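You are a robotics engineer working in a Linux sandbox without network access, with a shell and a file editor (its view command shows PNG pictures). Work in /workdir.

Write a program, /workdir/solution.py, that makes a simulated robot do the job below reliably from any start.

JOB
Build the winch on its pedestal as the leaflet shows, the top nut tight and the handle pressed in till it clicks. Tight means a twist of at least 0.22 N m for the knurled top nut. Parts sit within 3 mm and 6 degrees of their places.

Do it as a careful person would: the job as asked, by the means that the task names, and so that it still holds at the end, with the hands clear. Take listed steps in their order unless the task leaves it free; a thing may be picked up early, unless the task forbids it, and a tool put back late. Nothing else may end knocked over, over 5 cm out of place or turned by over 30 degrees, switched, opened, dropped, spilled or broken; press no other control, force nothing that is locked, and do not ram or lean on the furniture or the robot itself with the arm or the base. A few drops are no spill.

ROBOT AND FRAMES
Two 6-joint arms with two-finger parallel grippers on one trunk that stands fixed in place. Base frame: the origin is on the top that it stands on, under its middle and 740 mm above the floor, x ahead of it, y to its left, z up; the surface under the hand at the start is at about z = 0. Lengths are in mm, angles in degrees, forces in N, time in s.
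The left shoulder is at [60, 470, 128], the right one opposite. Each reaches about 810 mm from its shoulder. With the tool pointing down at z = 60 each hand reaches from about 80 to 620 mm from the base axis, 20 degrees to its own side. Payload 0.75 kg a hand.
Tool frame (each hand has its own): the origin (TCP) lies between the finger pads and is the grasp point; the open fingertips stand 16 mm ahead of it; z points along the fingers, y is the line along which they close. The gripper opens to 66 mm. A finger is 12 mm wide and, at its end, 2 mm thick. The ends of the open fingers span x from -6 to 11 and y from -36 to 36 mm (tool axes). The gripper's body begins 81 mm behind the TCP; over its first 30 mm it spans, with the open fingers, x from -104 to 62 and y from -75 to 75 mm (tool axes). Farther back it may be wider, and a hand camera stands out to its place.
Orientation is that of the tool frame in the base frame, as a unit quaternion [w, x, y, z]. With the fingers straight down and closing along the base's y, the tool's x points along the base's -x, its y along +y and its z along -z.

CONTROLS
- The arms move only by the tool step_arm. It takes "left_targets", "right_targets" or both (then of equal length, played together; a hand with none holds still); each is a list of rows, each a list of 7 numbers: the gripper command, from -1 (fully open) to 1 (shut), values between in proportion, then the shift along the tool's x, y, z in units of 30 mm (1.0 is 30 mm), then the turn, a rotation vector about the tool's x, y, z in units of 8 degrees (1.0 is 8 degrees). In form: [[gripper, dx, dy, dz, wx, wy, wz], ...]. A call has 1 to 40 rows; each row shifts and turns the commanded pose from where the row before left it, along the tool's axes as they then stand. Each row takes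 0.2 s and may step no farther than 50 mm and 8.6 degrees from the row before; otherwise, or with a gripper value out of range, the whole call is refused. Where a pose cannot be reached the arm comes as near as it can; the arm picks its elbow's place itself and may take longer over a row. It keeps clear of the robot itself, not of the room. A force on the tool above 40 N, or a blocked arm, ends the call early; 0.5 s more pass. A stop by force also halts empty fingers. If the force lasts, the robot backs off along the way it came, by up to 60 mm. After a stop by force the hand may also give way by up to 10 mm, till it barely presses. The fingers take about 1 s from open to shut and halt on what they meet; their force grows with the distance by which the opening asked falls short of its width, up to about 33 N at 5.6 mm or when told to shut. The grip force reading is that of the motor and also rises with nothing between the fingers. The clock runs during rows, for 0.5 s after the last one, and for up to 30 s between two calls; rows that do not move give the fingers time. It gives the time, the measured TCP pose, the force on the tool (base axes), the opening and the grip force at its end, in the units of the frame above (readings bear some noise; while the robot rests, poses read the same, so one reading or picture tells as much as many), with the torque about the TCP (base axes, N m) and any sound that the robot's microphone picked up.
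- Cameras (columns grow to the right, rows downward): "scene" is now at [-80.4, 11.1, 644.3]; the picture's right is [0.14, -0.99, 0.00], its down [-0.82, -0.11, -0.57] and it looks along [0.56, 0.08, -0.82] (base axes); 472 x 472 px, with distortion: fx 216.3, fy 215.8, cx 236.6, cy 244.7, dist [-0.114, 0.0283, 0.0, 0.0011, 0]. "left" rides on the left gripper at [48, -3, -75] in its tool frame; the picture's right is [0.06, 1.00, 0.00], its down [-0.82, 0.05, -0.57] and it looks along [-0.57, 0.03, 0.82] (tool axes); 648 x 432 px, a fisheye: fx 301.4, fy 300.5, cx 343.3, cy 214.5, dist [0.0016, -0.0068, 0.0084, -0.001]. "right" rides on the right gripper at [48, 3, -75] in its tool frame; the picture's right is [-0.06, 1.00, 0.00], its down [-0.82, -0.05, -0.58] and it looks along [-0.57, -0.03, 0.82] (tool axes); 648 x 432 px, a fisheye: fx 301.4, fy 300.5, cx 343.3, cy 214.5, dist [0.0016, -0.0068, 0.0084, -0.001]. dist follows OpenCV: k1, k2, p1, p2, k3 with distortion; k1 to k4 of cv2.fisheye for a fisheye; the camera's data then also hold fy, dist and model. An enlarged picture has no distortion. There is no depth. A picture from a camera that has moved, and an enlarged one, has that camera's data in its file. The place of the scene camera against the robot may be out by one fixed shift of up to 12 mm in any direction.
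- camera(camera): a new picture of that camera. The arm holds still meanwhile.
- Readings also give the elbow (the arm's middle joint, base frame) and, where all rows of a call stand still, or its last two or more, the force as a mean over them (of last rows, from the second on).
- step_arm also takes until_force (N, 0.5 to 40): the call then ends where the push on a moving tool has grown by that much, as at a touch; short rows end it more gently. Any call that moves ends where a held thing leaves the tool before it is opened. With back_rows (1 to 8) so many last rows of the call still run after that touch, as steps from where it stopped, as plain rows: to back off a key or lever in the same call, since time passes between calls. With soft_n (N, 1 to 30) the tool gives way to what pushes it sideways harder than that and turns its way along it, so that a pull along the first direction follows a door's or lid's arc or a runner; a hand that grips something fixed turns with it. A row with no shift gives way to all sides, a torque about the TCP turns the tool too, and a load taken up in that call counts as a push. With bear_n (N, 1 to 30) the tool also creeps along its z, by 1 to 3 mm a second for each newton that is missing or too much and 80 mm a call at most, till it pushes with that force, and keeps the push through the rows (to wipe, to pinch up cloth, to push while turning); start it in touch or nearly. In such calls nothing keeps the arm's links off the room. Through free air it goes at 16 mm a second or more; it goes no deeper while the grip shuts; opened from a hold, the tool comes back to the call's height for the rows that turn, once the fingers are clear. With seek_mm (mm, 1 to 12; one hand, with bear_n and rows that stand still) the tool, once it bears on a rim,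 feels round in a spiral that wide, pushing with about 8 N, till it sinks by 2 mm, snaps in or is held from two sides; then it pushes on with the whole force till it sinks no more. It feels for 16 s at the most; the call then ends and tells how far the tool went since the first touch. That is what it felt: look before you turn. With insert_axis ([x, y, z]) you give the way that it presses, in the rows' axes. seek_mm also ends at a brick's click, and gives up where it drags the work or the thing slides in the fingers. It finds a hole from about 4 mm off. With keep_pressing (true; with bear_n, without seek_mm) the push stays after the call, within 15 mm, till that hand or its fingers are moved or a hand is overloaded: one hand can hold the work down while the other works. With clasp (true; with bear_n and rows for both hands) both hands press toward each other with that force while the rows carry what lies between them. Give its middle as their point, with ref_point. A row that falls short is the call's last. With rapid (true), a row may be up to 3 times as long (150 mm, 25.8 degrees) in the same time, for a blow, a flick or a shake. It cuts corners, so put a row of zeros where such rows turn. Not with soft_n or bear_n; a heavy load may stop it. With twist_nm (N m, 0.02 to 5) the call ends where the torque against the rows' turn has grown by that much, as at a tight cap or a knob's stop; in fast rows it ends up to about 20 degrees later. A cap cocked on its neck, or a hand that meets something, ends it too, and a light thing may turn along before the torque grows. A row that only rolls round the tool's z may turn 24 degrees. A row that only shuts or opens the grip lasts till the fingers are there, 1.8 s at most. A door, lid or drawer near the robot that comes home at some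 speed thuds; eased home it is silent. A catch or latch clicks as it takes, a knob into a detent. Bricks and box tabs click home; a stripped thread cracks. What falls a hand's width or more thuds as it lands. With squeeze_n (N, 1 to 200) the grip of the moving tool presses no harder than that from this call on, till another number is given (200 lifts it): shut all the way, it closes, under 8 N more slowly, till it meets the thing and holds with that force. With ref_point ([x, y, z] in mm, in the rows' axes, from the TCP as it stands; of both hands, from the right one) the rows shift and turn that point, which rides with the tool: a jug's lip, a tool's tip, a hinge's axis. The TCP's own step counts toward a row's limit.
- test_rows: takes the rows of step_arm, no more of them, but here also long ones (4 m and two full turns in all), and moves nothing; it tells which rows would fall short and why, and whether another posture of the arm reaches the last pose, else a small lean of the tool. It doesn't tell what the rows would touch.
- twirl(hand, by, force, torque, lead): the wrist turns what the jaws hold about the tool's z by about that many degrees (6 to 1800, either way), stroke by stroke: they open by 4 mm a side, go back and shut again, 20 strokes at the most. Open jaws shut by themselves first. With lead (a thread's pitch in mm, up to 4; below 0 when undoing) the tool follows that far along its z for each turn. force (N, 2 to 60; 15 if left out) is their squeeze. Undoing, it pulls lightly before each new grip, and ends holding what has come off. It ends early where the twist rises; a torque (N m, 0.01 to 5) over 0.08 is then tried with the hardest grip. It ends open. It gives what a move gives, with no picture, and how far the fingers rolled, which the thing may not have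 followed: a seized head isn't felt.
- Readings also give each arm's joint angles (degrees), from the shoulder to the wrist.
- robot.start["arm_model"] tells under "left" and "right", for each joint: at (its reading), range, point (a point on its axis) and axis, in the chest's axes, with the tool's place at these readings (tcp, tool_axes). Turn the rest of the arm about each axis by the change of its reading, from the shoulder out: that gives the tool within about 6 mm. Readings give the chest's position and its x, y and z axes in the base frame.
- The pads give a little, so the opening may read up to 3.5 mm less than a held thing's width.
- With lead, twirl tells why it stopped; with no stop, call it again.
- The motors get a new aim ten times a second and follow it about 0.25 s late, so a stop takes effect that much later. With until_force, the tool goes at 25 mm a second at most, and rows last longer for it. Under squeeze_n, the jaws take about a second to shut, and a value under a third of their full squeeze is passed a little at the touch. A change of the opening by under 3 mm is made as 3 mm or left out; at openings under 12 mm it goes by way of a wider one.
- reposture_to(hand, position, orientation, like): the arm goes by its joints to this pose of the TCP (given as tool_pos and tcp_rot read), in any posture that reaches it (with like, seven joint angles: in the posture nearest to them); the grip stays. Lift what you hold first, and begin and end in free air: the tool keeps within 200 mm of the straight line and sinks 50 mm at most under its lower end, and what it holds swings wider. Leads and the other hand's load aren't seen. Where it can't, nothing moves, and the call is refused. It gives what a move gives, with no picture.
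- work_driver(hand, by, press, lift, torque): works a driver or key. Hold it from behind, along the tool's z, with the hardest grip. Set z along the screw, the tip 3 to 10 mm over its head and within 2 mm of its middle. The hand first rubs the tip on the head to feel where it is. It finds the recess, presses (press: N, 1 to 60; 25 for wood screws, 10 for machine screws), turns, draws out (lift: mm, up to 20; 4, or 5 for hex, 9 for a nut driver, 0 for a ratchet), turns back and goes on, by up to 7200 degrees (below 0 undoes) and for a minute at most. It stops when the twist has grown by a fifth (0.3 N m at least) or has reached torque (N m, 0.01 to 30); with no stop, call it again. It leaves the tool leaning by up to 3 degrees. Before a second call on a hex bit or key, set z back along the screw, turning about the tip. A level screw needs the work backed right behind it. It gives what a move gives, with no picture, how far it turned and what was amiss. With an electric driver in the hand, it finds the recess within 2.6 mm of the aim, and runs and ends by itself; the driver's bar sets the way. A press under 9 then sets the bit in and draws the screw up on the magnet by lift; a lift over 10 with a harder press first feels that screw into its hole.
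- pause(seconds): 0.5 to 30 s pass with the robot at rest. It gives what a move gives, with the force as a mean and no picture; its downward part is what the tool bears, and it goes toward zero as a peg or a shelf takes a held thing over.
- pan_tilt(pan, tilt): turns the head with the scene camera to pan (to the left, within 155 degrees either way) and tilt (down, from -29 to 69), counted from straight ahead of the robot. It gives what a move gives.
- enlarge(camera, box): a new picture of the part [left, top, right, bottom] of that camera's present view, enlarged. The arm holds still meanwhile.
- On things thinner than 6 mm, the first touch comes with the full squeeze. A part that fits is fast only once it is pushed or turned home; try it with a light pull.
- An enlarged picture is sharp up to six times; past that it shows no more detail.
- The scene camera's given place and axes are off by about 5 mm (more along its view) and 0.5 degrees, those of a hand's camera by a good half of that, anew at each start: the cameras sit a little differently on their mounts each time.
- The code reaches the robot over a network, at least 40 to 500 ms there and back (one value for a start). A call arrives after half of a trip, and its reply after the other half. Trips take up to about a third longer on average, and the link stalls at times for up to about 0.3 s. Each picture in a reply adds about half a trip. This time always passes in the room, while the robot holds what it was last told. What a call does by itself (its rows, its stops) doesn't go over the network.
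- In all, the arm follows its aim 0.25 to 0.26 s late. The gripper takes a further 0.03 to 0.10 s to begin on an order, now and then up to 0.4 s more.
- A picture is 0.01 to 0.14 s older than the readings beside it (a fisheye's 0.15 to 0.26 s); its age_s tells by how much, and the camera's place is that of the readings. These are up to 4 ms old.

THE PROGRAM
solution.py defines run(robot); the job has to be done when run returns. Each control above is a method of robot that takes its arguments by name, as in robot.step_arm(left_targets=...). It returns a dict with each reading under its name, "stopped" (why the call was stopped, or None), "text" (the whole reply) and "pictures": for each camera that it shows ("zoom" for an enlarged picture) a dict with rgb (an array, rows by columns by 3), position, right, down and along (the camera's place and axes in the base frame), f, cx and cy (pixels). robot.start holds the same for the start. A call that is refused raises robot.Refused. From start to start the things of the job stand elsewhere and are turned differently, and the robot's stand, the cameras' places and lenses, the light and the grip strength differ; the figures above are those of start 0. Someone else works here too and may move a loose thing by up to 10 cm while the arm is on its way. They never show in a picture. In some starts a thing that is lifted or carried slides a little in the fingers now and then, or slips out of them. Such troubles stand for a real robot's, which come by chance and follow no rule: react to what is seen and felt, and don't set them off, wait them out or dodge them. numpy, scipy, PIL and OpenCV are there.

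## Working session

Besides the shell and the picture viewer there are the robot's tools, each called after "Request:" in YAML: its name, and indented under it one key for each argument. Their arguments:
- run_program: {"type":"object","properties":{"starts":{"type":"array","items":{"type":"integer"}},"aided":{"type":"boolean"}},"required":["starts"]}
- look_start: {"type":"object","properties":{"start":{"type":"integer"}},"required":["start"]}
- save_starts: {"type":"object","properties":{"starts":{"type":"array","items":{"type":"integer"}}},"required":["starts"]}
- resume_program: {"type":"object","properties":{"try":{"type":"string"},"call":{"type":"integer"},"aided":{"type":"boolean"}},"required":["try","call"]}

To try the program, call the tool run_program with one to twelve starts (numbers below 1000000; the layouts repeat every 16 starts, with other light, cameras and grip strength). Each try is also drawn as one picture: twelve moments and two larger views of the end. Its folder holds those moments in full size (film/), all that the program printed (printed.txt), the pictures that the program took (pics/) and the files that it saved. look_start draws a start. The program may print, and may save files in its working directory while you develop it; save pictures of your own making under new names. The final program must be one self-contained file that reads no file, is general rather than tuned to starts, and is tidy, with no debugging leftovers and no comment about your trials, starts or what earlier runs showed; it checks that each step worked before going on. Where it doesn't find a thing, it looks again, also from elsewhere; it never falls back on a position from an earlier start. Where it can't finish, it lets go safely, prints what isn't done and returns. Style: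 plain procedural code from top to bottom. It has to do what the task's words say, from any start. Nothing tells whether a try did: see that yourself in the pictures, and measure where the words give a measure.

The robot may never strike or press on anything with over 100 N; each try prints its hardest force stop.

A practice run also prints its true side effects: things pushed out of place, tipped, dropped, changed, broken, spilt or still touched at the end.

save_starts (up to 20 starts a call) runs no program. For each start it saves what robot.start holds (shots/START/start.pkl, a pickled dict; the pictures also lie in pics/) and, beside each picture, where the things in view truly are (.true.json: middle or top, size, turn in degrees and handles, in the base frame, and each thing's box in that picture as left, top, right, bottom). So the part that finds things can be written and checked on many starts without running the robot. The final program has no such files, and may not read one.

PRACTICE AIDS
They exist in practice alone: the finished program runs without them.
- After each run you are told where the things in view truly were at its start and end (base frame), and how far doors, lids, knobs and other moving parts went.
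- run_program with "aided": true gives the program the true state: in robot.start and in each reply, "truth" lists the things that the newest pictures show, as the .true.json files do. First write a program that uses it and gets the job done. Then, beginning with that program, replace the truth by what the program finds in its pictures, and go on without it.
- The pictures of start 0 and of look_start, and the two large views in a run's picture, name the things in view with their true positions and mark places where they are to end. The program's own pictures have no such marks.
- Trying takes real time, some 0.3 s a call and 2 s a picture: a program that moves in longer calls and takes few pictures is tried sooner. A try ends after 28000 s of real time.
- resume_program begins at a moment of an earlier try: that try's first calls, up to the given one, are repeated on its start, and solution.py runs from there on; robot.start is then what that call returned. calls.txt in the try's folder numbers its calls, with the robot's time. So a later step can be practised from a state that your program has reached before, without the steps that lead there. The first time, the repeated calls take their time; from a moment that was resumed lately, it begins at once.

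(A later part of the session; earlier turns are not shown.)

```bash
cd /workdir && cat src/00_head.py src/10_geometry.py src/20_arm.py src/30_paths.py
```

```text
"""Builds the self-tailing winch on its pedestal, part by part as the leaflet shows."""
import itertools
import re

import cv2
import numpy as np
from numpy.linalg import inv, norm
from scipy.optimize import least_squares
from scipy.spatial.distance import cdist
from scipy.spatial.transform import Rotation
from debug import *  #D

# ---------------------------------------------------------------- the robot
HANDS = ('left', 'right')
OTHER = {'left': 'right', 'right': 'left'}
SHOULDER = {'left': np.array([60., 470, 128]), 'right': np.array([60., -470, 128])}
TURN_SIGN = {'left': -1, 'right': 1}
UPPER_ARM, FOREARM, HAND_LENGTH = (60, 0, 300), 300, 200
JOINT_RANGE = np.array([[-60, -100, 16, -150, 14, -174], [150, 68, 176, 150, 125, 174]])
PARK_POSTURE = np.array([5., -35, 108, 0, 100, 0])
MAST = [[-45, 0, 0, 0, 0, 65, 700], [0, 0, 0, 0, 0, 58, 40]]
HEAD_POSES = ((0, 58), (15, 52), (-15, 52))
JOINT_SETS = np.array(list(itertools.product((0, 1), repeat=6)))[1:]
FREE_AIR = 28
ESCAPE_STEPS = np.array([12 * np.array(step) / norm(step) for step in itertools.product((-1, 0, 1), (-1, 0, 1), (0, 1))
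                         if any(step)])
# The joints give under weight: the links' weights (kg), each joint's softness, and its play, unloaded and per degree of sag.
LINK_WEIGHTS = (0.24, 0.3, 0.67)
SOFTNESS = np.array([0, 0.137, 0.0865, 0.42, 0.324, 0])
PLAY = np.array([[0.26, 0.06, 0.27, 0.13, 0.12, 0.22], [0, 0.47, 0.3, 0.05, 0, 0]])
JITTER = np.array([0.08, 0.1, 0.12, 0.12, 0.15, 0.15])
# How far the six joint readings, the shoulder's place and the camera's seat may be out.
ERROR_SPREAD = np.array([3.] * 6 + [12, 12, 5] + [5] * 3 + [1.2] * 3)
MAP_SCALE, VIEW_REACH = 1.5, 330
WORK_AREA = [(-50, -570, 0), (780, -570, 0), (780, 700, 0), (-50, 700, 0)]
LOOKOUTS = np.array([(x, y) for y, xs in zip((470, 200, -70, -340), [(140, 350, 560), (560, 350, 140)] * 2) for x in xs])
FAINTEST_EDGE = 0.004
SEARCH_PATTERN = [(0, 0)] * 2 + [(r * np.cos(a), r * np.sin(a)) for r, n in ((1.3, 6), (2.6, 10))
                                 for a in np.arange(n) * 2 * np.pi / n]

# The gripping face of a finger (x, z in the hand's frame), whose end is at z = 16.
PAD = np.array([(-1.9, 16), (8.1, 16), (13, 0), (-7.6, 0)])

# ---------------------------------------------------------------- the pedestal, from the foot of its post
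POST_TOP, BOSS_TOP, POCKET_TOP = 183.1, 37.3, 38
BOSSES = ((0, 35), (0, -35))
BASE_POCKETS = ((29.9, 22.1, 141), (-29.9, -22.1, -39))
DRUM_POCKETS = ((0, 26, 180), (0, -26, 0))

# ---------------------------------------------------------------- the parts, each from the middle of its foot
# section: the cut (radius, height) through a round part, over its top from the inside to the outside.
# width: across the fingers.  bite: how far the fingers reach down over the top.  leans: of the hand, camera side up.
# turns: the hand's headings against the part.  alike: the turn after which the part looks the same (0: any).
SMALL_LEANS = (35, 40, 30, -30, -40)
TOPPLED_LEANS = (40, 45, -45, -50, -55)
RING_LEANS = (40, 25, 10, 0, -15, -30, -40)
KINDS = {
    'pedestal': dict(section=[(0, 120), (8.39, 120), (8.39, 181.6), (9.65, POST_TOP), (13.73, POST_TOP), (14.95, 181.6),
                              (14.95, 50), (18, 50), (18, 25), (61.9, 25), (61.9, 20)], alike=180),
    'pin': dict(section=[(0, 30), (3, 30), (4, 29), (4, 1)], width=8, bite=10, leans=SMALL_LEANS),
    'gear': dict(section=[(4.25, 0), (4.25, 12), (16, 12), (16, 0)], width=31.5, bite=8, leans=SMALL_LEANS,
                 turns=(11.25,), alike=22.5),
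    'pawl': dict(section=[(0, 14), (8.5, 14), (8.5, 0)], width=17, bite=6.5, leans=SMALL_LEANS, turns=(90, -90), alike=360),
    'washer': dict(section=[(15.25, 1), (15.25, 4), (16.25, 5), (24.45, 5), (24.95, 4.5), (24.95, 0.5)], width=50, bite=7,
                   leans=(45,) + RING_LEANS),
    'cage': dict(section=[(15.35, 1), (15.35, 23), (16.35, 24), (20.5, 24), (21, 23.5), (21, 0.5)], width=42, bite=13,
                 leans=(45,) + RING_LEANS),
    'spacer': dict(section=[(15.3, 1), (15.3, 9), (16.3, 10), (19.95, 10), (20.45, 9.5), (20.45, 0.5)], width=41, bite=7,
                   leans=(45,) + RING_LEANS),
    'drum': dict(section=[(21.3, 31), (21.3, 89), (22.3, 90), (39, 90), (39, 86), (31, 83), (28, 79), (28, 48), (30, 45),
                          (57, 33.5), (59.9, 29.5), (59.9, 0)], width=56, bite=30, leans=(-80,),
                 turns=range(0, 180, 15), alike=180, over='cage', weight=0.5),
    'deep jaw': dict(section=[(15.3, 22), (15.3, 33), (16.3, 34), (21, 34), (22, 33), (22, 24), (42, 19), (42, 0)],
                     width=44, bite=7.5, leans=RING_LEANS),
    'ring': dict(section=[(22.3, 1), (22.3, 8), (23.3, 9), (26.95, 9), (27.45, 8.5), (27.45, 0.5)], width=55, bite=6.5,
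                 leans=RING_LEANS),
    'flat jaw': dict(section=[(15.3, 1), (15.3, 14), (16.3, 15), (21, 15), (22, 14), (22, 6.3), (42, 4.5), (42, 1)],
                     width=44, bite=6.5, leans=RING_LEANS),
    'feeder': dict(section=[(15.25, 1), (15.25, 8), (16.25, 9), (22.45, 9), (22.95, 8.5), (22.95, 0.5)], width=46, bite=6.5,
                   leans=RING_LEANS, turns=(0, 25, -25, 50, -50, 180, 155, -155, 130, -130), alike=360),
    'nut': dict(section=[(15.3, 1), (15.3, 11), (16.3, 12), (24.45, 12), (25, 11.5), (25, 0.5)], width=50.5, bite=8,
                leans=(0, -8, -15, 15, -25, 25, -40)),
    'spindle': dict(section=[(0, 104), (8.6, 104), (8.6, 121), (9.6, 122), (11.95, 122), (12.45, 121.5), (12.45, 100),
                             (8, 100), (8, 1)], width=25, bite=13, leans=(-20, -40, 0, 20, 40, 45, -50), over='nut',
                    weight=0.2),
    'handle': dict(section=[(0, 30), (12, 30), (16, 26), (16, 14), (8.3, 14), (8.3, 1), (7, -0.4)], width=19.5, bite=15,
                   leans=(0, -12, 15, -25, 30, -40, 45, -55, 60), turns=(0, 180), alike=360, over='spindle', weight=0.3),
    'knob': dict(section=[(0, 122), (9, 122), (16, 116), (13.3, 106), (15.5, 79), (14, 43)]),
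}
# The handle's bar from the head to the knob (x, half width, underside, top), and where along it its weight lies.
BAR = np.array([(13, 11, 16, 28), (178, 8.5, 29, 41)])
KNOB, BALANCE = 192, 128
PAWL_TOP = [(-8, 1.55), (-6, 3.63), (-2.85, 3.63), (7.25, 1.47)]
PAWL_SIDE = [(-8.5, 1.7), (-6.2, 4), (-2.8, 4), (8.5, 1.6)]
POCKET_RIMS = ([(-10, 2.5), (-6.7, 5.5), (-2.6, 5.5), (10, 2.9)], [(-11.2, 3), (-7.2, 6.7), (-2.5, 6.7), (11.2, 3.8)])

# ---------------------------------------------------------------- how things look
# A colour is its tones less those of the mat round about, and how much they vary.
COLOURS = {
    'steel': ((0.2, 0.29, 0.02), (0.35, 0.11, 0.09)), 'white': ((0.3, 0.28, 0.02), (0.2, 0.1, 0.07)),
    'black': ((-0.2, 0.27, 0), (0.22, 0.1, 0.07)), 'brass': ((0, 0.5, 0.34), (0.35, 0.15, 0.12)),
    'yellow': ((0.1, 0.33, 0.39), (0.25, 0.13, 0.13)), 'blue': ((0, -0.04, -0.24), (0.3, 0.15, 0.1)),
    'red': ((-0.1, 1, 0.03), (0.4, 0.3, 0.15)), 'wood': ((0.2, 0.38, 0.17), (0.25, 0.1, 0.07)),
    'not mat': ((0, 0, 0), (0.4, 0.1, 0.1)),
}
# The colour of a part, and rings (radius, height) on which it shows from above.
PAINT = {
    'drum': ('steel', (31, 90), (52, 36)), 'deep jaw': ('black', (36, 21), (19, 34)), 'flat jaw': ('black', (36, 5), (19, 15)),
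    'cage': ('black', (18, 24)), 'ring': ('yellow', (25, 9)), 'nut': ('brass', (20, 12)), 'gear': ('brass', (9, 12)),
    'washer': ('white', (20, 5)), 'spacer': ('blue', (18, 10)), 'feeder': ('steel', (19, 9)), 'pin': ('steel', (2, 30)),
    'pawl': ('steel',), 'spindle': ('steel',),
}
# The holders and the leaflet as obstacles (see block), and how parts rest in the rack (y, z, roll).
FURNITURE = {
    'rack': [[0, -46, 0, 27, 69, 0, 19], [0, -152, 0, 27, 39, 0, 6], [0, -146, 0, 27, 3, 0, 12], [0, -169, 0, 27, 3, 0, 12],
             [0, 0, 0, 0, 0, 16, 40]],
    'stand': [[0, 0, 0, 0, 0, 21, 22], [0, 0, 0, 23, 23, 0, 4], [0, 85, 0, 12, 70, 0, 5], [0, 158, 0, 12, 9, 0, 34]],
    'leaflet': [[100 + z / 4, 0, 0, 100 - z / 4, 210, 0, z + 15] for z in range(0, 265, 20)],
}
IN_RACK = {'washer': [(-159, 12, 0), (-141, 11.5, -18), (-177, 11.5, 18)], 'spindle': [(0, 4, 0)]}
BIGGEST_FIRST = (['leaflet'], ['rack'], ['drum'], ['handle'], ['stand'], ['spindle', 'deep jaw', 'flat jaw'],
                 ['cage', 'ring', 'nut', 'gear', 'washer', 'spacer', 'feeder'], ['pawl', 'pin'])

# ---------------------------------------------------------------- the leaflet's steps
# The part, what carries it, its seat there (x, y, z, turn), and the heights over the seat at which it is clear of
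# the work, at which its close fit begins, and at which it may be let go.
DROPS = (2, 10, 20, 35, 50)
STEPS = [dict(zip(('kind', 'on', 'seat', 'clear', 'entry', 'release'), row)) for row in [
    *[('pin', 'pedestal', (x, y, 25, 0), 12.3, 12.3, (1,)) for x, y in BOSSES],
    *[('gear', 'pedestal', (x, y, BOSS_TOP, 0), 17.7, 17.7, (1,)) for x, y in BOSSES],
    *[('pawl', 'pedestal', (x, y, POCKET_TOP - 5, turn), 5, 5, (1,)) for x, y, turn in BASE_POCKETS],
    *[(kind, 'pedestal', (0, 0, z, 0), POST_TOP - z, POST_TOP - z, DROPS)
      for kind, z in (('washer', 52), ('cage', 57), ('spacer', 81), ('cage', 91))],
    ('drum', 'pedestal', (0, 0, 27, 90), 156, 58, (1,)),
    *[('pawl', 'drum', (x, y, 94, turn), 5, 5, (1,)) for x, y, turn in DRUM_POCKETS],
    ('deep jaw', 'pedestal', (0, 0, 117, 0), 66, 45, DROPS[:2]),
    ('ring', 'pedestal', (0, 0, 141, 0), 42, 10, (2, 5)),
    ('flat jaw', 'pedestal', (0, 0, 151, 0), 32, 32, (1,)),
    ('feeder', 'pedestal', (0, 0, 166, 180), 17, 17, (1,)),
    ('nut', 'pedestal', (0, 0, 181, 0), 2, 2, (0,)),
    ('spindle', 'pedestal', (0, 0, 84, 0), 99, 99, (1,)),
    ('handle', 'pedestal', (0, 0, 192, -90), 14, 14, (2,)),
]]

THREAD_LEAD, NUT_TIGHT, NUT_TWIST = 2, 175, 0.35

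ARM, JOB = {}, {}


class Trouble(Exception):
    """A step did not work."""


# ---------------------------------------------------------------- geometry
# Poses are 4 x 4 matrices (or stacks of them), lengths mm, angles degrees.

def about(axis, degrees):
    """The turn about the x, y or z axis (0, 1, 2)."""
    a = np.radians(degrees)
    i, j = (axis + 1) % 3, (axis + 2) % 3
    m = np.zeros(np.shape(a) + (4, 4))
    m[..., axis, axis] = m[..., 3, 3] = 1
    m[..., i, i] = m[..., j, j] = np.cos(a)
    m[..., j, i], m[..., i, j] = np.sin(a), -np.sin(a)
    return m


def shift(x, y, z):
    m = np.tile(np.eye(4), np.broadcast(x, y, z).shape + (1, 1))
    m[..., 0, 3], m[..., 1, 3], m[..., 2, 3] = x, y, z
    return m


def pose(six):
    """The pose of a shift and a rotation vector."""
    m = np.eye(4)
    m[:3, 3] = six[:3]
    m[:3, :3] = cv2.Rodrigues(np.radians(np.asarray(six[3:], float)))[0]
    return m


def six_of(m):
    return np.r_[m[:3, 3], Rotation.from_matrix(m[:3, :3]).as_rotvec(degrees=True)]


def carry(m, points):
    """Points taken through a pose."""
    points = np.asarray(points, float)
    moved = points @ np.swapaxes(m[..., :3, :3], -1, -2)
    return moved + (m[..., :3, 3] if points.ndim == 1 else m[..., None, :3, 3])


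def nudged(m, six, point=(0, 0, 0)):
    """A pose shifted, and turned about a point of its own, along the outer axes."""
    centre = carry(m, point)
    return shift(*centre) @ pose(six) @ shift(*-centre) @ m


def gap(a, b, point=(0, 0, 0)):
    """The nudge that takes pose a to pose b."""
    return np.r_[carry(b, point) - carry(a, point), six_of(b @ inv(a))[3:]]


def wrap(degrees):
    return (degrees + 180) % 360 - 180


def heading(v):
    return np.degrees(np.arctan2(v[..., 1], v[..., 0]))


def lean_of(m):
    """How far a pose's z axis is from upright."""
    return np.degrees(np.arccos(np.clip(m[..., 2, 2], -1, 1)))


def slopes(function, x, step=0.01):
    """A function's value and its derivatives."""
    value = function(x)
    return value, np.stack([(function(x + d) - value) / step for d in step * np.eye(len(x))], -1)


# ---------------------------------------------------------------- the arms' kinematics

def chain(h, q):
    """The elbow, wrist and tool frames at joint angles q."""
    q = np.asarray(q, float)
    s = TURN_SIGN[h]
    elbow = shift(*SHOULDER[h]) @ about(2, s * q[..., 0]) @ about(1, q[..., 1]) @ shift(*UPPER_ARM)
    wrist = elbow @ about(1, q[..., 2]) @ shift(0, 0, FOREARM)
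    tool = wrist @ about(2, s * q[..., 3]) @ about(1, q[..., 4]) @ about(2, s * q[..., 5])
    return elbow, wrist, tool @ shift(0, 0, HAND_LENGTH)


def solve_chain(h, tool):
    """The joint angles of a tool frame; not-a-number beyond the reach."""
    s = TURN_SIGN[h]
    w = tool[..., :3, 3] - HAND_LENGTH * tool[..., :3, 2] - SHOULDER[h]
    upper, offset = norm(UPPER_ARM), np.degrees(np.arctan2(UPPER_ARM[0], UPPER_ARM[2]))
    d = norm(w, axis=-1)
    with np.errstate(invalid='ignore'):
        at_shoulder = np.degrees(np.arccos((upper ** 2 + d ** 2 - FOREARM ** 2) / (2 * upper * d)))
        at_elbow = np.degrees(np.arccos((upper ** 2 + FOREARM ** 2 - d ** 2) / (2 * upper * FOREARM)))
    lift = np.degrees(np.arccos(w[..., 2] / d)) - at_shoulder - offset
    bend = 180 - at_elbow + offset
    m = about(1, -lift - bend) @ about(2, -heading(w)) @ tool
    return np.stack([s * heading(w), lift, bend, s * heading(m[..., :2, 2]), lean_of(m),
                     s * heading(m[..., 2, :2] * [-1, 1])], -1)


def camera_pose(h, q, errors=None):
    """Where a hand's camera truly is at the joint readings q."""
    e = ARM[h]['errors'] if errors is None else errors
    return shift(*e[6:9]) @ chain(h, q + e[:6])[2] @ ARM[h]['mount'] @ pose(e[9:])


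def hand_pose(h, q=None):
    """Where the fingers truly are, now or at the joint readings q."""
    return camera_pose(h, ARM[h]['q'] if q is None else q) @ inv(ARM[h]['eye'])


def joints_for(h, hand):
    """The joint readings at which the fingers truly are at this pose."""
    e = ARM[h]['errors']
    tool = shift(*-e[6:9]) @ hand @ ARM[h]['eye'] @ inv(ARM[h]['mount'] @ pose(e[9:]))
    return solve_chain(h, tool) - e[:6]


def joint_room(q):
    """The degrees left to the nearest joint limit, or till the wrist is over the shoulder; below zero out of reach."""
    lift, bend = np.radians(q[..., 1]), np.radians(q[..., 2])
    outward = UPPER_ARM[0] * np.cos(lift) + UPPER_ARM[2] * np.sin(lift) + FOREARM * np.sin(lift + bend)
    room = np.minimum(q - JOINT_RANGE[0], JOINT_RANGE[1] - q).min(-1)
    return np.nan_to_num(np.minimum(room, (outward - 70) / 4), nan=-90)


def droop(h, q):
    """How far each joint's command lies from its reading at rest, and the friction's play about that."""
    elbow, wrist, tool = chain(h, q + np.eye(7, 6, -1))
    heights = [elbow[:, 2, 3], wrist[:, 2, 3], carry(tool, (-15, 0, -105))[:, 2], carry(tool, (3, 0, 15))[:, 2]]
    energy = np.r_[LINK_WEIGHTS, ARM[h]['weight']] @ heights
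    sag = SOFTNESS * (energy[1:] - energy[0])
    return sag, PLAY[0] + PLAY[1] * abs(sag)


# ---------------------------------------------------------------- moving

def take_readings(reply):
    JOB['clicked'] |= bool(re.search('heard:.*(click|snap)', reply['text']))
    for h, arm in ARM.items():
        tool = shift(*reply[h + '_tool_pos'])
        tool[:3, :3] = Rotation.from_quat(np.roll(reply[h + '_tcp_rot'], -1)).as_matrix()
        arm['q'] = solve_chain(h, tool)
        if joint_room(arm['q']) < -20:
            arm['q'] = np.delete(reply[h + '_joint angles'], 2)
        arm['tool'] = tool
        arm['width'], arm['force'] = reply[h + '_grip_width'], np.array(reply[h + '_force'])
        arm['reply'] = reply  #D


def play(h, aims, **options):
    """Commands a list of joint angles, one a row. Returns why the arm stopped, or None."""
    arm = ARM[h]
    for first in range(0, len(aims), 40):
        part = [arm['aim']] + list(aims[first:first + 40])
        tools = chain(h, part)[2]
        steps = [six_of(inv(a) @ b) / [30, 30, 30, 8, 8, 8] for a, b in zip(tools, tools[1:])]
        rows = [[arm['grip']] + np.where(abs(step) < 1e-9, 0, step).tolist() for step in steps]
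        reply = JOB['robot'].step_arm(**{h + '_targets': rows}, **options)
        arm['aim'] = part[-1]
        take_readings(reply)
        note_call(h, reply)  #D
        stopped = reply['stopped'] or ('out of reach' if 'out of reach' in reply['text'] else None)
        if stopped:
            arm['aim'], arm['adrift'] = arm['q'] + droop(h, arm['q'])[0], True
        if arm['thing'] and ('left the tool' in reply['text'] or arm['width'] < KINDS[arm['thing']['kind']]['width'] / 2):
            kind = arm['thing']['kind']
            part_with(h, pose_of(arm['thing']), 'lost')
            raise Trouble('the %s slipped out' % kind)
        if stopped:
            return stopped
    return None


def spaced(h, way, pace=1.0):
    """Rows along a way of joint angles, each within what a row may step."""
    way = np.array(way)
    fine = np.vstack([way[:1]] + [np.linspace(a, b, 13)[1:] for a, b in zip(way, way[1:])])
    tools = chain(h, fine)[2]
    far = norm(np.diff(tools[:, :3, 3], axis=0), axis=1)
    turned = np.degrees(norm(np.diff(tools[:, :3, :3], axis=0), axis=(1, 2))) / np.sqrt(2)
    cost = np.max([far / 42, turned / 7.5, abs(np.diff(fine, axis=0)).max(1) / 12], 0) / pace
    total = np.r_[0, np.cumsum(cost + 1e-9)]
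    marks = np.linspace(0, total[-1], int(total[-1]) + 2)[1:]
    return list(np.stack([np.interp(marks, total, column) for column in fine.T], 1))


def follow(h, way, pace=1.0, wait=2, **options):
    """Leads the joints' readings along a way, allowing for sag and friction. At the end each joint is aimed at the
    middle of its play, where it does not creep."""
    arm = ARM[h]
    bias = np.clip(arm['bias'], -1, 1)
    aims, last = [arm['aim']], arm['q']
    for q in way:
        sag, slack = droop(h, q)
        aims.append(q + sag + bias + slack * np.clip((q - last) / 0.3, -1, 1))
        last = q
    stopped = play(h, spaced(h, aims, pace) + aims[-1:] * wait + [last + sag + bias], **options)
    lag = aims[-1] - arm['q'] - sag
    arm['bias'] = bias / 2 if stopped else np.clip(bias, lag - slack, lag + slack)
    return stopped


def line(h, start, goal):
    """The joint readings along a straight move of the hand."""
    change = gap(start, goal)
    count = 1 + int(max(norm(change[:3]) / 12, norm(change[3:]) / 5))
    return joints_for(h, np.array([nudged(start, change * k / count) for k in range(1, count + 1)]))


def glide(h, goal, pace=0.5, wait=2):
    way = line(h, hand_pose(h), goal)
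    if joint_room(way).min() < -3:
        raise Trouble('the %s arm cannot reach' % h)
    return follow(h, way, pace, wait)


def creep(h, goal, point, tolerance):
    """One small correction toward a hand pose. Friction and the motors' jitter make every joint that moves
    miss a little, so only those move that are worth it; the others are aimed at the middle of their play."""
    arm = ARM[h]
    q = arm['q']
    sag, slack = droop(h, q)
    miss, effect = slopes(lambda x: gap(goal, hand_pose(h, x), point) / tolerance, q)
    best = None
    for moving in JOINT_SETS:
        part = effect * moving
        change = -np.linalg.solve(part.T @ part + 0.3 * np.eye(6), part.T @ miss)
        cost = norm(miss + effect @ change) ** 2 + norm(part * JITTER) ** 2
        if best is None or cost < best[0]:
            best = cost, change
    rest = q + best[1] + sag + arm['bias']
    aim = rest + slack * np.sign(best[1].round(4))
    stopped = play(h, spaced(h, [arm['aim'], aim], 0.25) + [aim] * 2 + [rest])
    lag, moved = aim - arm['q'] - sag, arm['q'] - q
    bias = np.where(abs(moved) > 0.08, 0.5 * (arm['bias'] + lag - slack * np.sign(moved)), arm['bias'])
    arm['bias'] = np.clip(bias, lag - slack, lag + slack)
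    note_creep(h, best[1], moved, arm['bias'])  #D
    return stopped


def settle(h, goal, point=(0, 0, 0), across=0.5, up=1.0, turn=0.8, tries=12):
    """Brings a point of the hand to its place at this pose. Tells whether it got within the tolerances."""
    tolerance = np.array([across, across, up, turn, turn, turn])
    for attempt in range(tries + 1):
        miss = gap(goal, hand_pose(h), point) / tolerance
        note_settle(h, attempt, miss * tolerance)  #D
        if max(norm(miss[:2]), abs(miss[2:]).max()) < 1 + 0.6 * attempt / tries:
            return True
        if attempt == tries or creep(h, goal, point, tolerance):
            return False


def set_fingers(h, width):
    """Opens the fingers to a width; at 0 they shut on what is between them."""
    arm = ARM[h]
    grip = float(np.clip(1 - width / 33, -1, 1))
    if grip != arm['grip']:
        arm['grip'] = grip
        play(h, [arm['aim']] * 2)


def reposture(h, q):
    """Goes by the robot's own joint move, after which the commanded pose is known exactly."""
    tool = chain(h, q)[2]
    take_readings(JOB['robot'].reposture_to(
        hand=h, position=tool[:3, 3].tolist(), like=np.insert(q, 2, 0).tolist(),
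        orientation=np.roll(Rotation.from_matrix(tool[:3, :3]).as_quat(), 1).tolist()))
    ARM[h].update(aim=np.array(q, float), adrift=False)


# ---------------------------------------------------------------- keeping clear
# An obstacle is an upright rounded block: x, y, turn, half length, half width, rounding, top.

def block(x, y, radius, top, turn=0, length=0, width=0):
    return [x, y, turn, length, width, radius, top]


def hand_balls(width):
    """Balls (x, y, z, radius) that stand for a gripper with its fingers this far apart."""
    balls = []
    for z in (16, 10, 3, -5, -14, -24, -34, -45):
        k = (16 - z) / 61
        for x in np.linspace(-4 - 22 * k, 9 + 20 * k, 3 + int(4 * k)):
            balls += [(x, s * (width / 2 + t), z, 0) for s in (-1, 1) for t in (0, 2.5 + 21.5 * k)]
    balls += [(x, s * (width / 2 + t), -58, 0) for x in (-19, 0, 19) for s in (-1, 1) for t in (0, 12, 24)]
    balls += [(x, y, z, 0) for x, z in ((19, -70), (0, -70), (-19, -70), (30, -94), (-30, -94))
              for y in np.linspace(-75, 75, 13)]
    balls += [(x, y, z, 0) for x, z in ((-87, -90), (-95, -93), (-104, -113), (-68, -130), (-70, -97), (-50, -100))
              for y in (-22, -7, 7, 22)]
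    balls += [(x, y, z, 0) for x, z in ((54, -70), (63, -83), (50, -93), (41, -80)) for y in (-11, 0, 11)]
    balls += [(0, y, -115, 33) for y in (-15, 15)] + [(0, 0, z, 36) for z in (-145, -175, -200, -225)]
    return np.array(balls, float)


def distances(balls, obstacles):
    """How far each ball is from the nearest obstacle."""
    o = np.array(obstacles, float).reshape(-1, 7)
    flat = balls.reshape(-1, 4)
    near = flat[:, 2] - flat[:, 3]
    for x, y, turn, length, width, radius, top in o:
        size = np.hypot(length, width) + radius + 80
        k = np.flatnonzero((abs(flat[:, 0] - x) < size) & (abs(flat[:, 1] - y) < size) & (flat[:, 2] < top + 80))
        local = abs((flat[k, :2] - (x, y)) @ about(2, turn)[:2, :2])
        side = norm(np.maximum(local - (length, width), 0), axis=1) - radius
        above = flat[k, 2] - top
        apart = np.where((side > 0) & (above > 0), np.hypot(side, above), np.maximum(side, above))
        near[k] = np.minimum(near[k], apart - flat[k, 3])
    return near.reshape(balls.shape[:-1])


def arm_balls(h, q, width, load=None):
    """The balls of a hand, of what it holds and of its forearm, at a stack of joint readings."""
    own = hand_balls(width) if load is None else np.vstack([hand_balls(width), load])
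    elbow, wrist, _ = chain(h, q + ARM[h]['errors'][:6])
    forearm = np.stack([elbow[:, :3, 3] * k + wrist[:, :3, 3] * (1 - k) for k in np.linspace(0.15, 1, 6)], 1)
    centres = np.concatenate([carry(hand_pose(h, q), own[:, :3]), forearm + ARM[h]['errors'][6:9]], 1)
    radii = np.broadcast_to(np.r_[own[:, 3], [42] * 6], centres.shape[:2])
    return np.dstack([centres, radii])


def present_balls(h):
    return arm_balls(h, ARM[h]['q'][None], ARM[h]['width'], ARM[h]['load'])[0]


def clearance(h, q, width, obstacles, load=None, tips=0, theirs=None):
    """The least distance of an arm from the obstacles, the top and the other arm, for a stack of joint readings.
    The fingers' ends count as so much (tips) farther off; theirs are the other arm's balls, if not its present ones."""
    q = np.atleast_2d(q)
    clear = np.full(len(q), -99.0)
    ok = joint_room(q) > -10
    if ok.any():
        balls = arm_balls(h, q[ok], width, load)
        apart = distances(balls, obstacles)
        own = hand_balls(width)
        apart[:, :len(own)] += tips * np.clip((own[:, 2] + 20) / 30, 0, 1)
        clear[ok] = apart.min(1)
    theirs = present_balls(OTHER[h]) if theirs is None else theirs
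    if ok.any() and len(theirs):
        theirs = np.vstack([theirs[theirs[:, 3] > 0], theirs[::5]])
        mine = np.concatenate([balls[:, ::4], balls[:, -12:]], 1)
        between = cdist(mine[..., :3].reshape(-1, 3), theirs[:, :3]) - theirs[:, 3] - mine[..., 3].reshape(-1, 1)
        clear[ok] = np.minimum(clear[ok], between.reshape(len(mine), -1).min(1) - 20)
    return clear


def risen(h, q, height):
    """A way straight up by this height, drawn in toward the shoulder where the arm's reach ends."""
    start = hand_pose(h, q)
    inward = SHOULDER[h][:2] - start[:2, 3]
    way, drawn = [], 0
    for up in np.arange(20, height + 10, 20):
        pulls = drawn + np.arange(0, 45, 4.0)
        x, y = np.outer(inward / norm(inward), pulls)
        options = joints_for(h, shift(x, y, up) @ start)
        good = (joint_room(options) > min(1, joint_room(q) - 1)) & (abs(options - q).max(1) < 90)
        if not good.any():
            break
        q, drawn = options[good.argmax()], pulls[good.argmax()]
        way.append(q)
    return way


def escape(h, q, obstacles):
    """A way from the joint readings q out into free air, each step toward the most room."""
    arm = ARM[h]
    way, clear = [q], clearance(h, q, arm['width'], obstacles, arm['load'])[0]
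    while clear < FREE_AIR + 4 and len(way) < 20:
        options = joints_for(h, shift(*ESCAPE_STEPS.T) @ hand_pose(h, way[-1]))
        good = (joint_room(options) > min(1, joint_room(q) - 1)) & (abs(options - way[-1]).max(1) < 25)
        clears = np.where(good, clearance(h, options, arm['width'], obstacles, arm['load']), -99)
        best = (clears + 0.25 * ESCAPE_STEPS[:, 2]).argmax()
        if clears[best] < clear - 0.5:
            break
        way.append(options[best])
        clear = clears[best]
    return way


def through(knots):
    return [q for a, b in zip(knots, knots[1:]) for q in np.linspace(a, b, 3 + int(abs(b - a).max() / 2.5))[1:]]


def detour(h, ends, clear_of, wanted):
    """The shortest way between two postures that keeps a wanted clearance, by way of a posture round about each:
    for choice one straight above it. None if there is none."""
    random, knots, costs = np.random.default_rng(0), [], []
    for q in ends:
        above = np.array([q] + risen(h, q, 320)[1::2])
        around = above[random.integers(len(above), size=70)] + random.normal(size=(70, 6)) * np.linspace(3, 35, 70)[:, None]
        options = np.vstack([above, np.clip(around, JOINT_RANGE[0] + 5, JOINT_RANGE[1] - 5)])
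        good = (clear_of(options) >= wanted) & (joint_room(options) > min(1, joint_room(q) - 1))
        knots.append(options[good])
        costs.append((norm(options - q, axis=1) + 50 * (np.arange(len(options)) >= len(above)))[good])
    cost = costs[0][:, None] + cdist(*knots) + costs[1]
    for attempt in range(120 if cost.size else 0):
        i, j = np.unravel_index(cost.argmin(), cost.shape)
        if np.isinf(cost[i, j]):
            break
        stops = [ends[0], knots[0][i], knots[1][j], ends[1]]
        for leg, blocked in ((0, np.s_[i]), (2, np.s_[:, j]), (1, np.s_[i, j])):
            if clear_of(through(stops[leg:leg + 2])).min() < wanted:
                cost[blocked] = np.inf
                break
        else:
            return through(stops)
    return None


def route(h, goal, obstacles):
    """A clear way to the joint readings goal: straight, or else out into free air, round about and in again."""
    arm = ARM[h]

    def clear_of(way):
        return clearance(h, np.array(way), arm['width'], obstacles, arm['load'])
    way = through([arm['q'], goal])
    hands = hand_pose(h, np.array(way))[:, :3, 3]
    wanted = [clear_of(q) - 2 + 0.25 * norm(hands - hand_pose(h, q)[:3, 3], axis=1) for q in (arm['q'], goal)]
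    if (clear_of(way) > np.minimum(FREE_AIR, np.min(wanted, 0))).all():
        return way
    out, back = escape(h, arm['q'], obstacles), escape(h, goal, obstacles)
    for wanted in (FREE_AIR, 14):
        way = detour(h, (out[-1], back[-1]), clear_of, min(wanted, clear_of([out[-1], back[-1]]).min() - 2))
        if way:
            return out[1:] + way + back[-2::-1]
    raise Trouble('no clear way for the %s arm' % h)


def travel(h, goal):
    """Takes an arm through free air to the joint readings goal."""
    arm = ARM[h]
    if arm['adrift']:
        reposture(h, arm['aim'])
    stopped = follow(h, route(h, goal, all_obstacles()), 0.7 if arm['load'] is not None else 1.0, 3)
    if stopped:
        raise Trouble('the %s arm was stopped on its way: %s' % (h, stopped))


def park(h):
    if abs(ARM[h]['q'] - PARK_POSTURE).max() > 5:
        travel(h, PARK_POSTURE)
```

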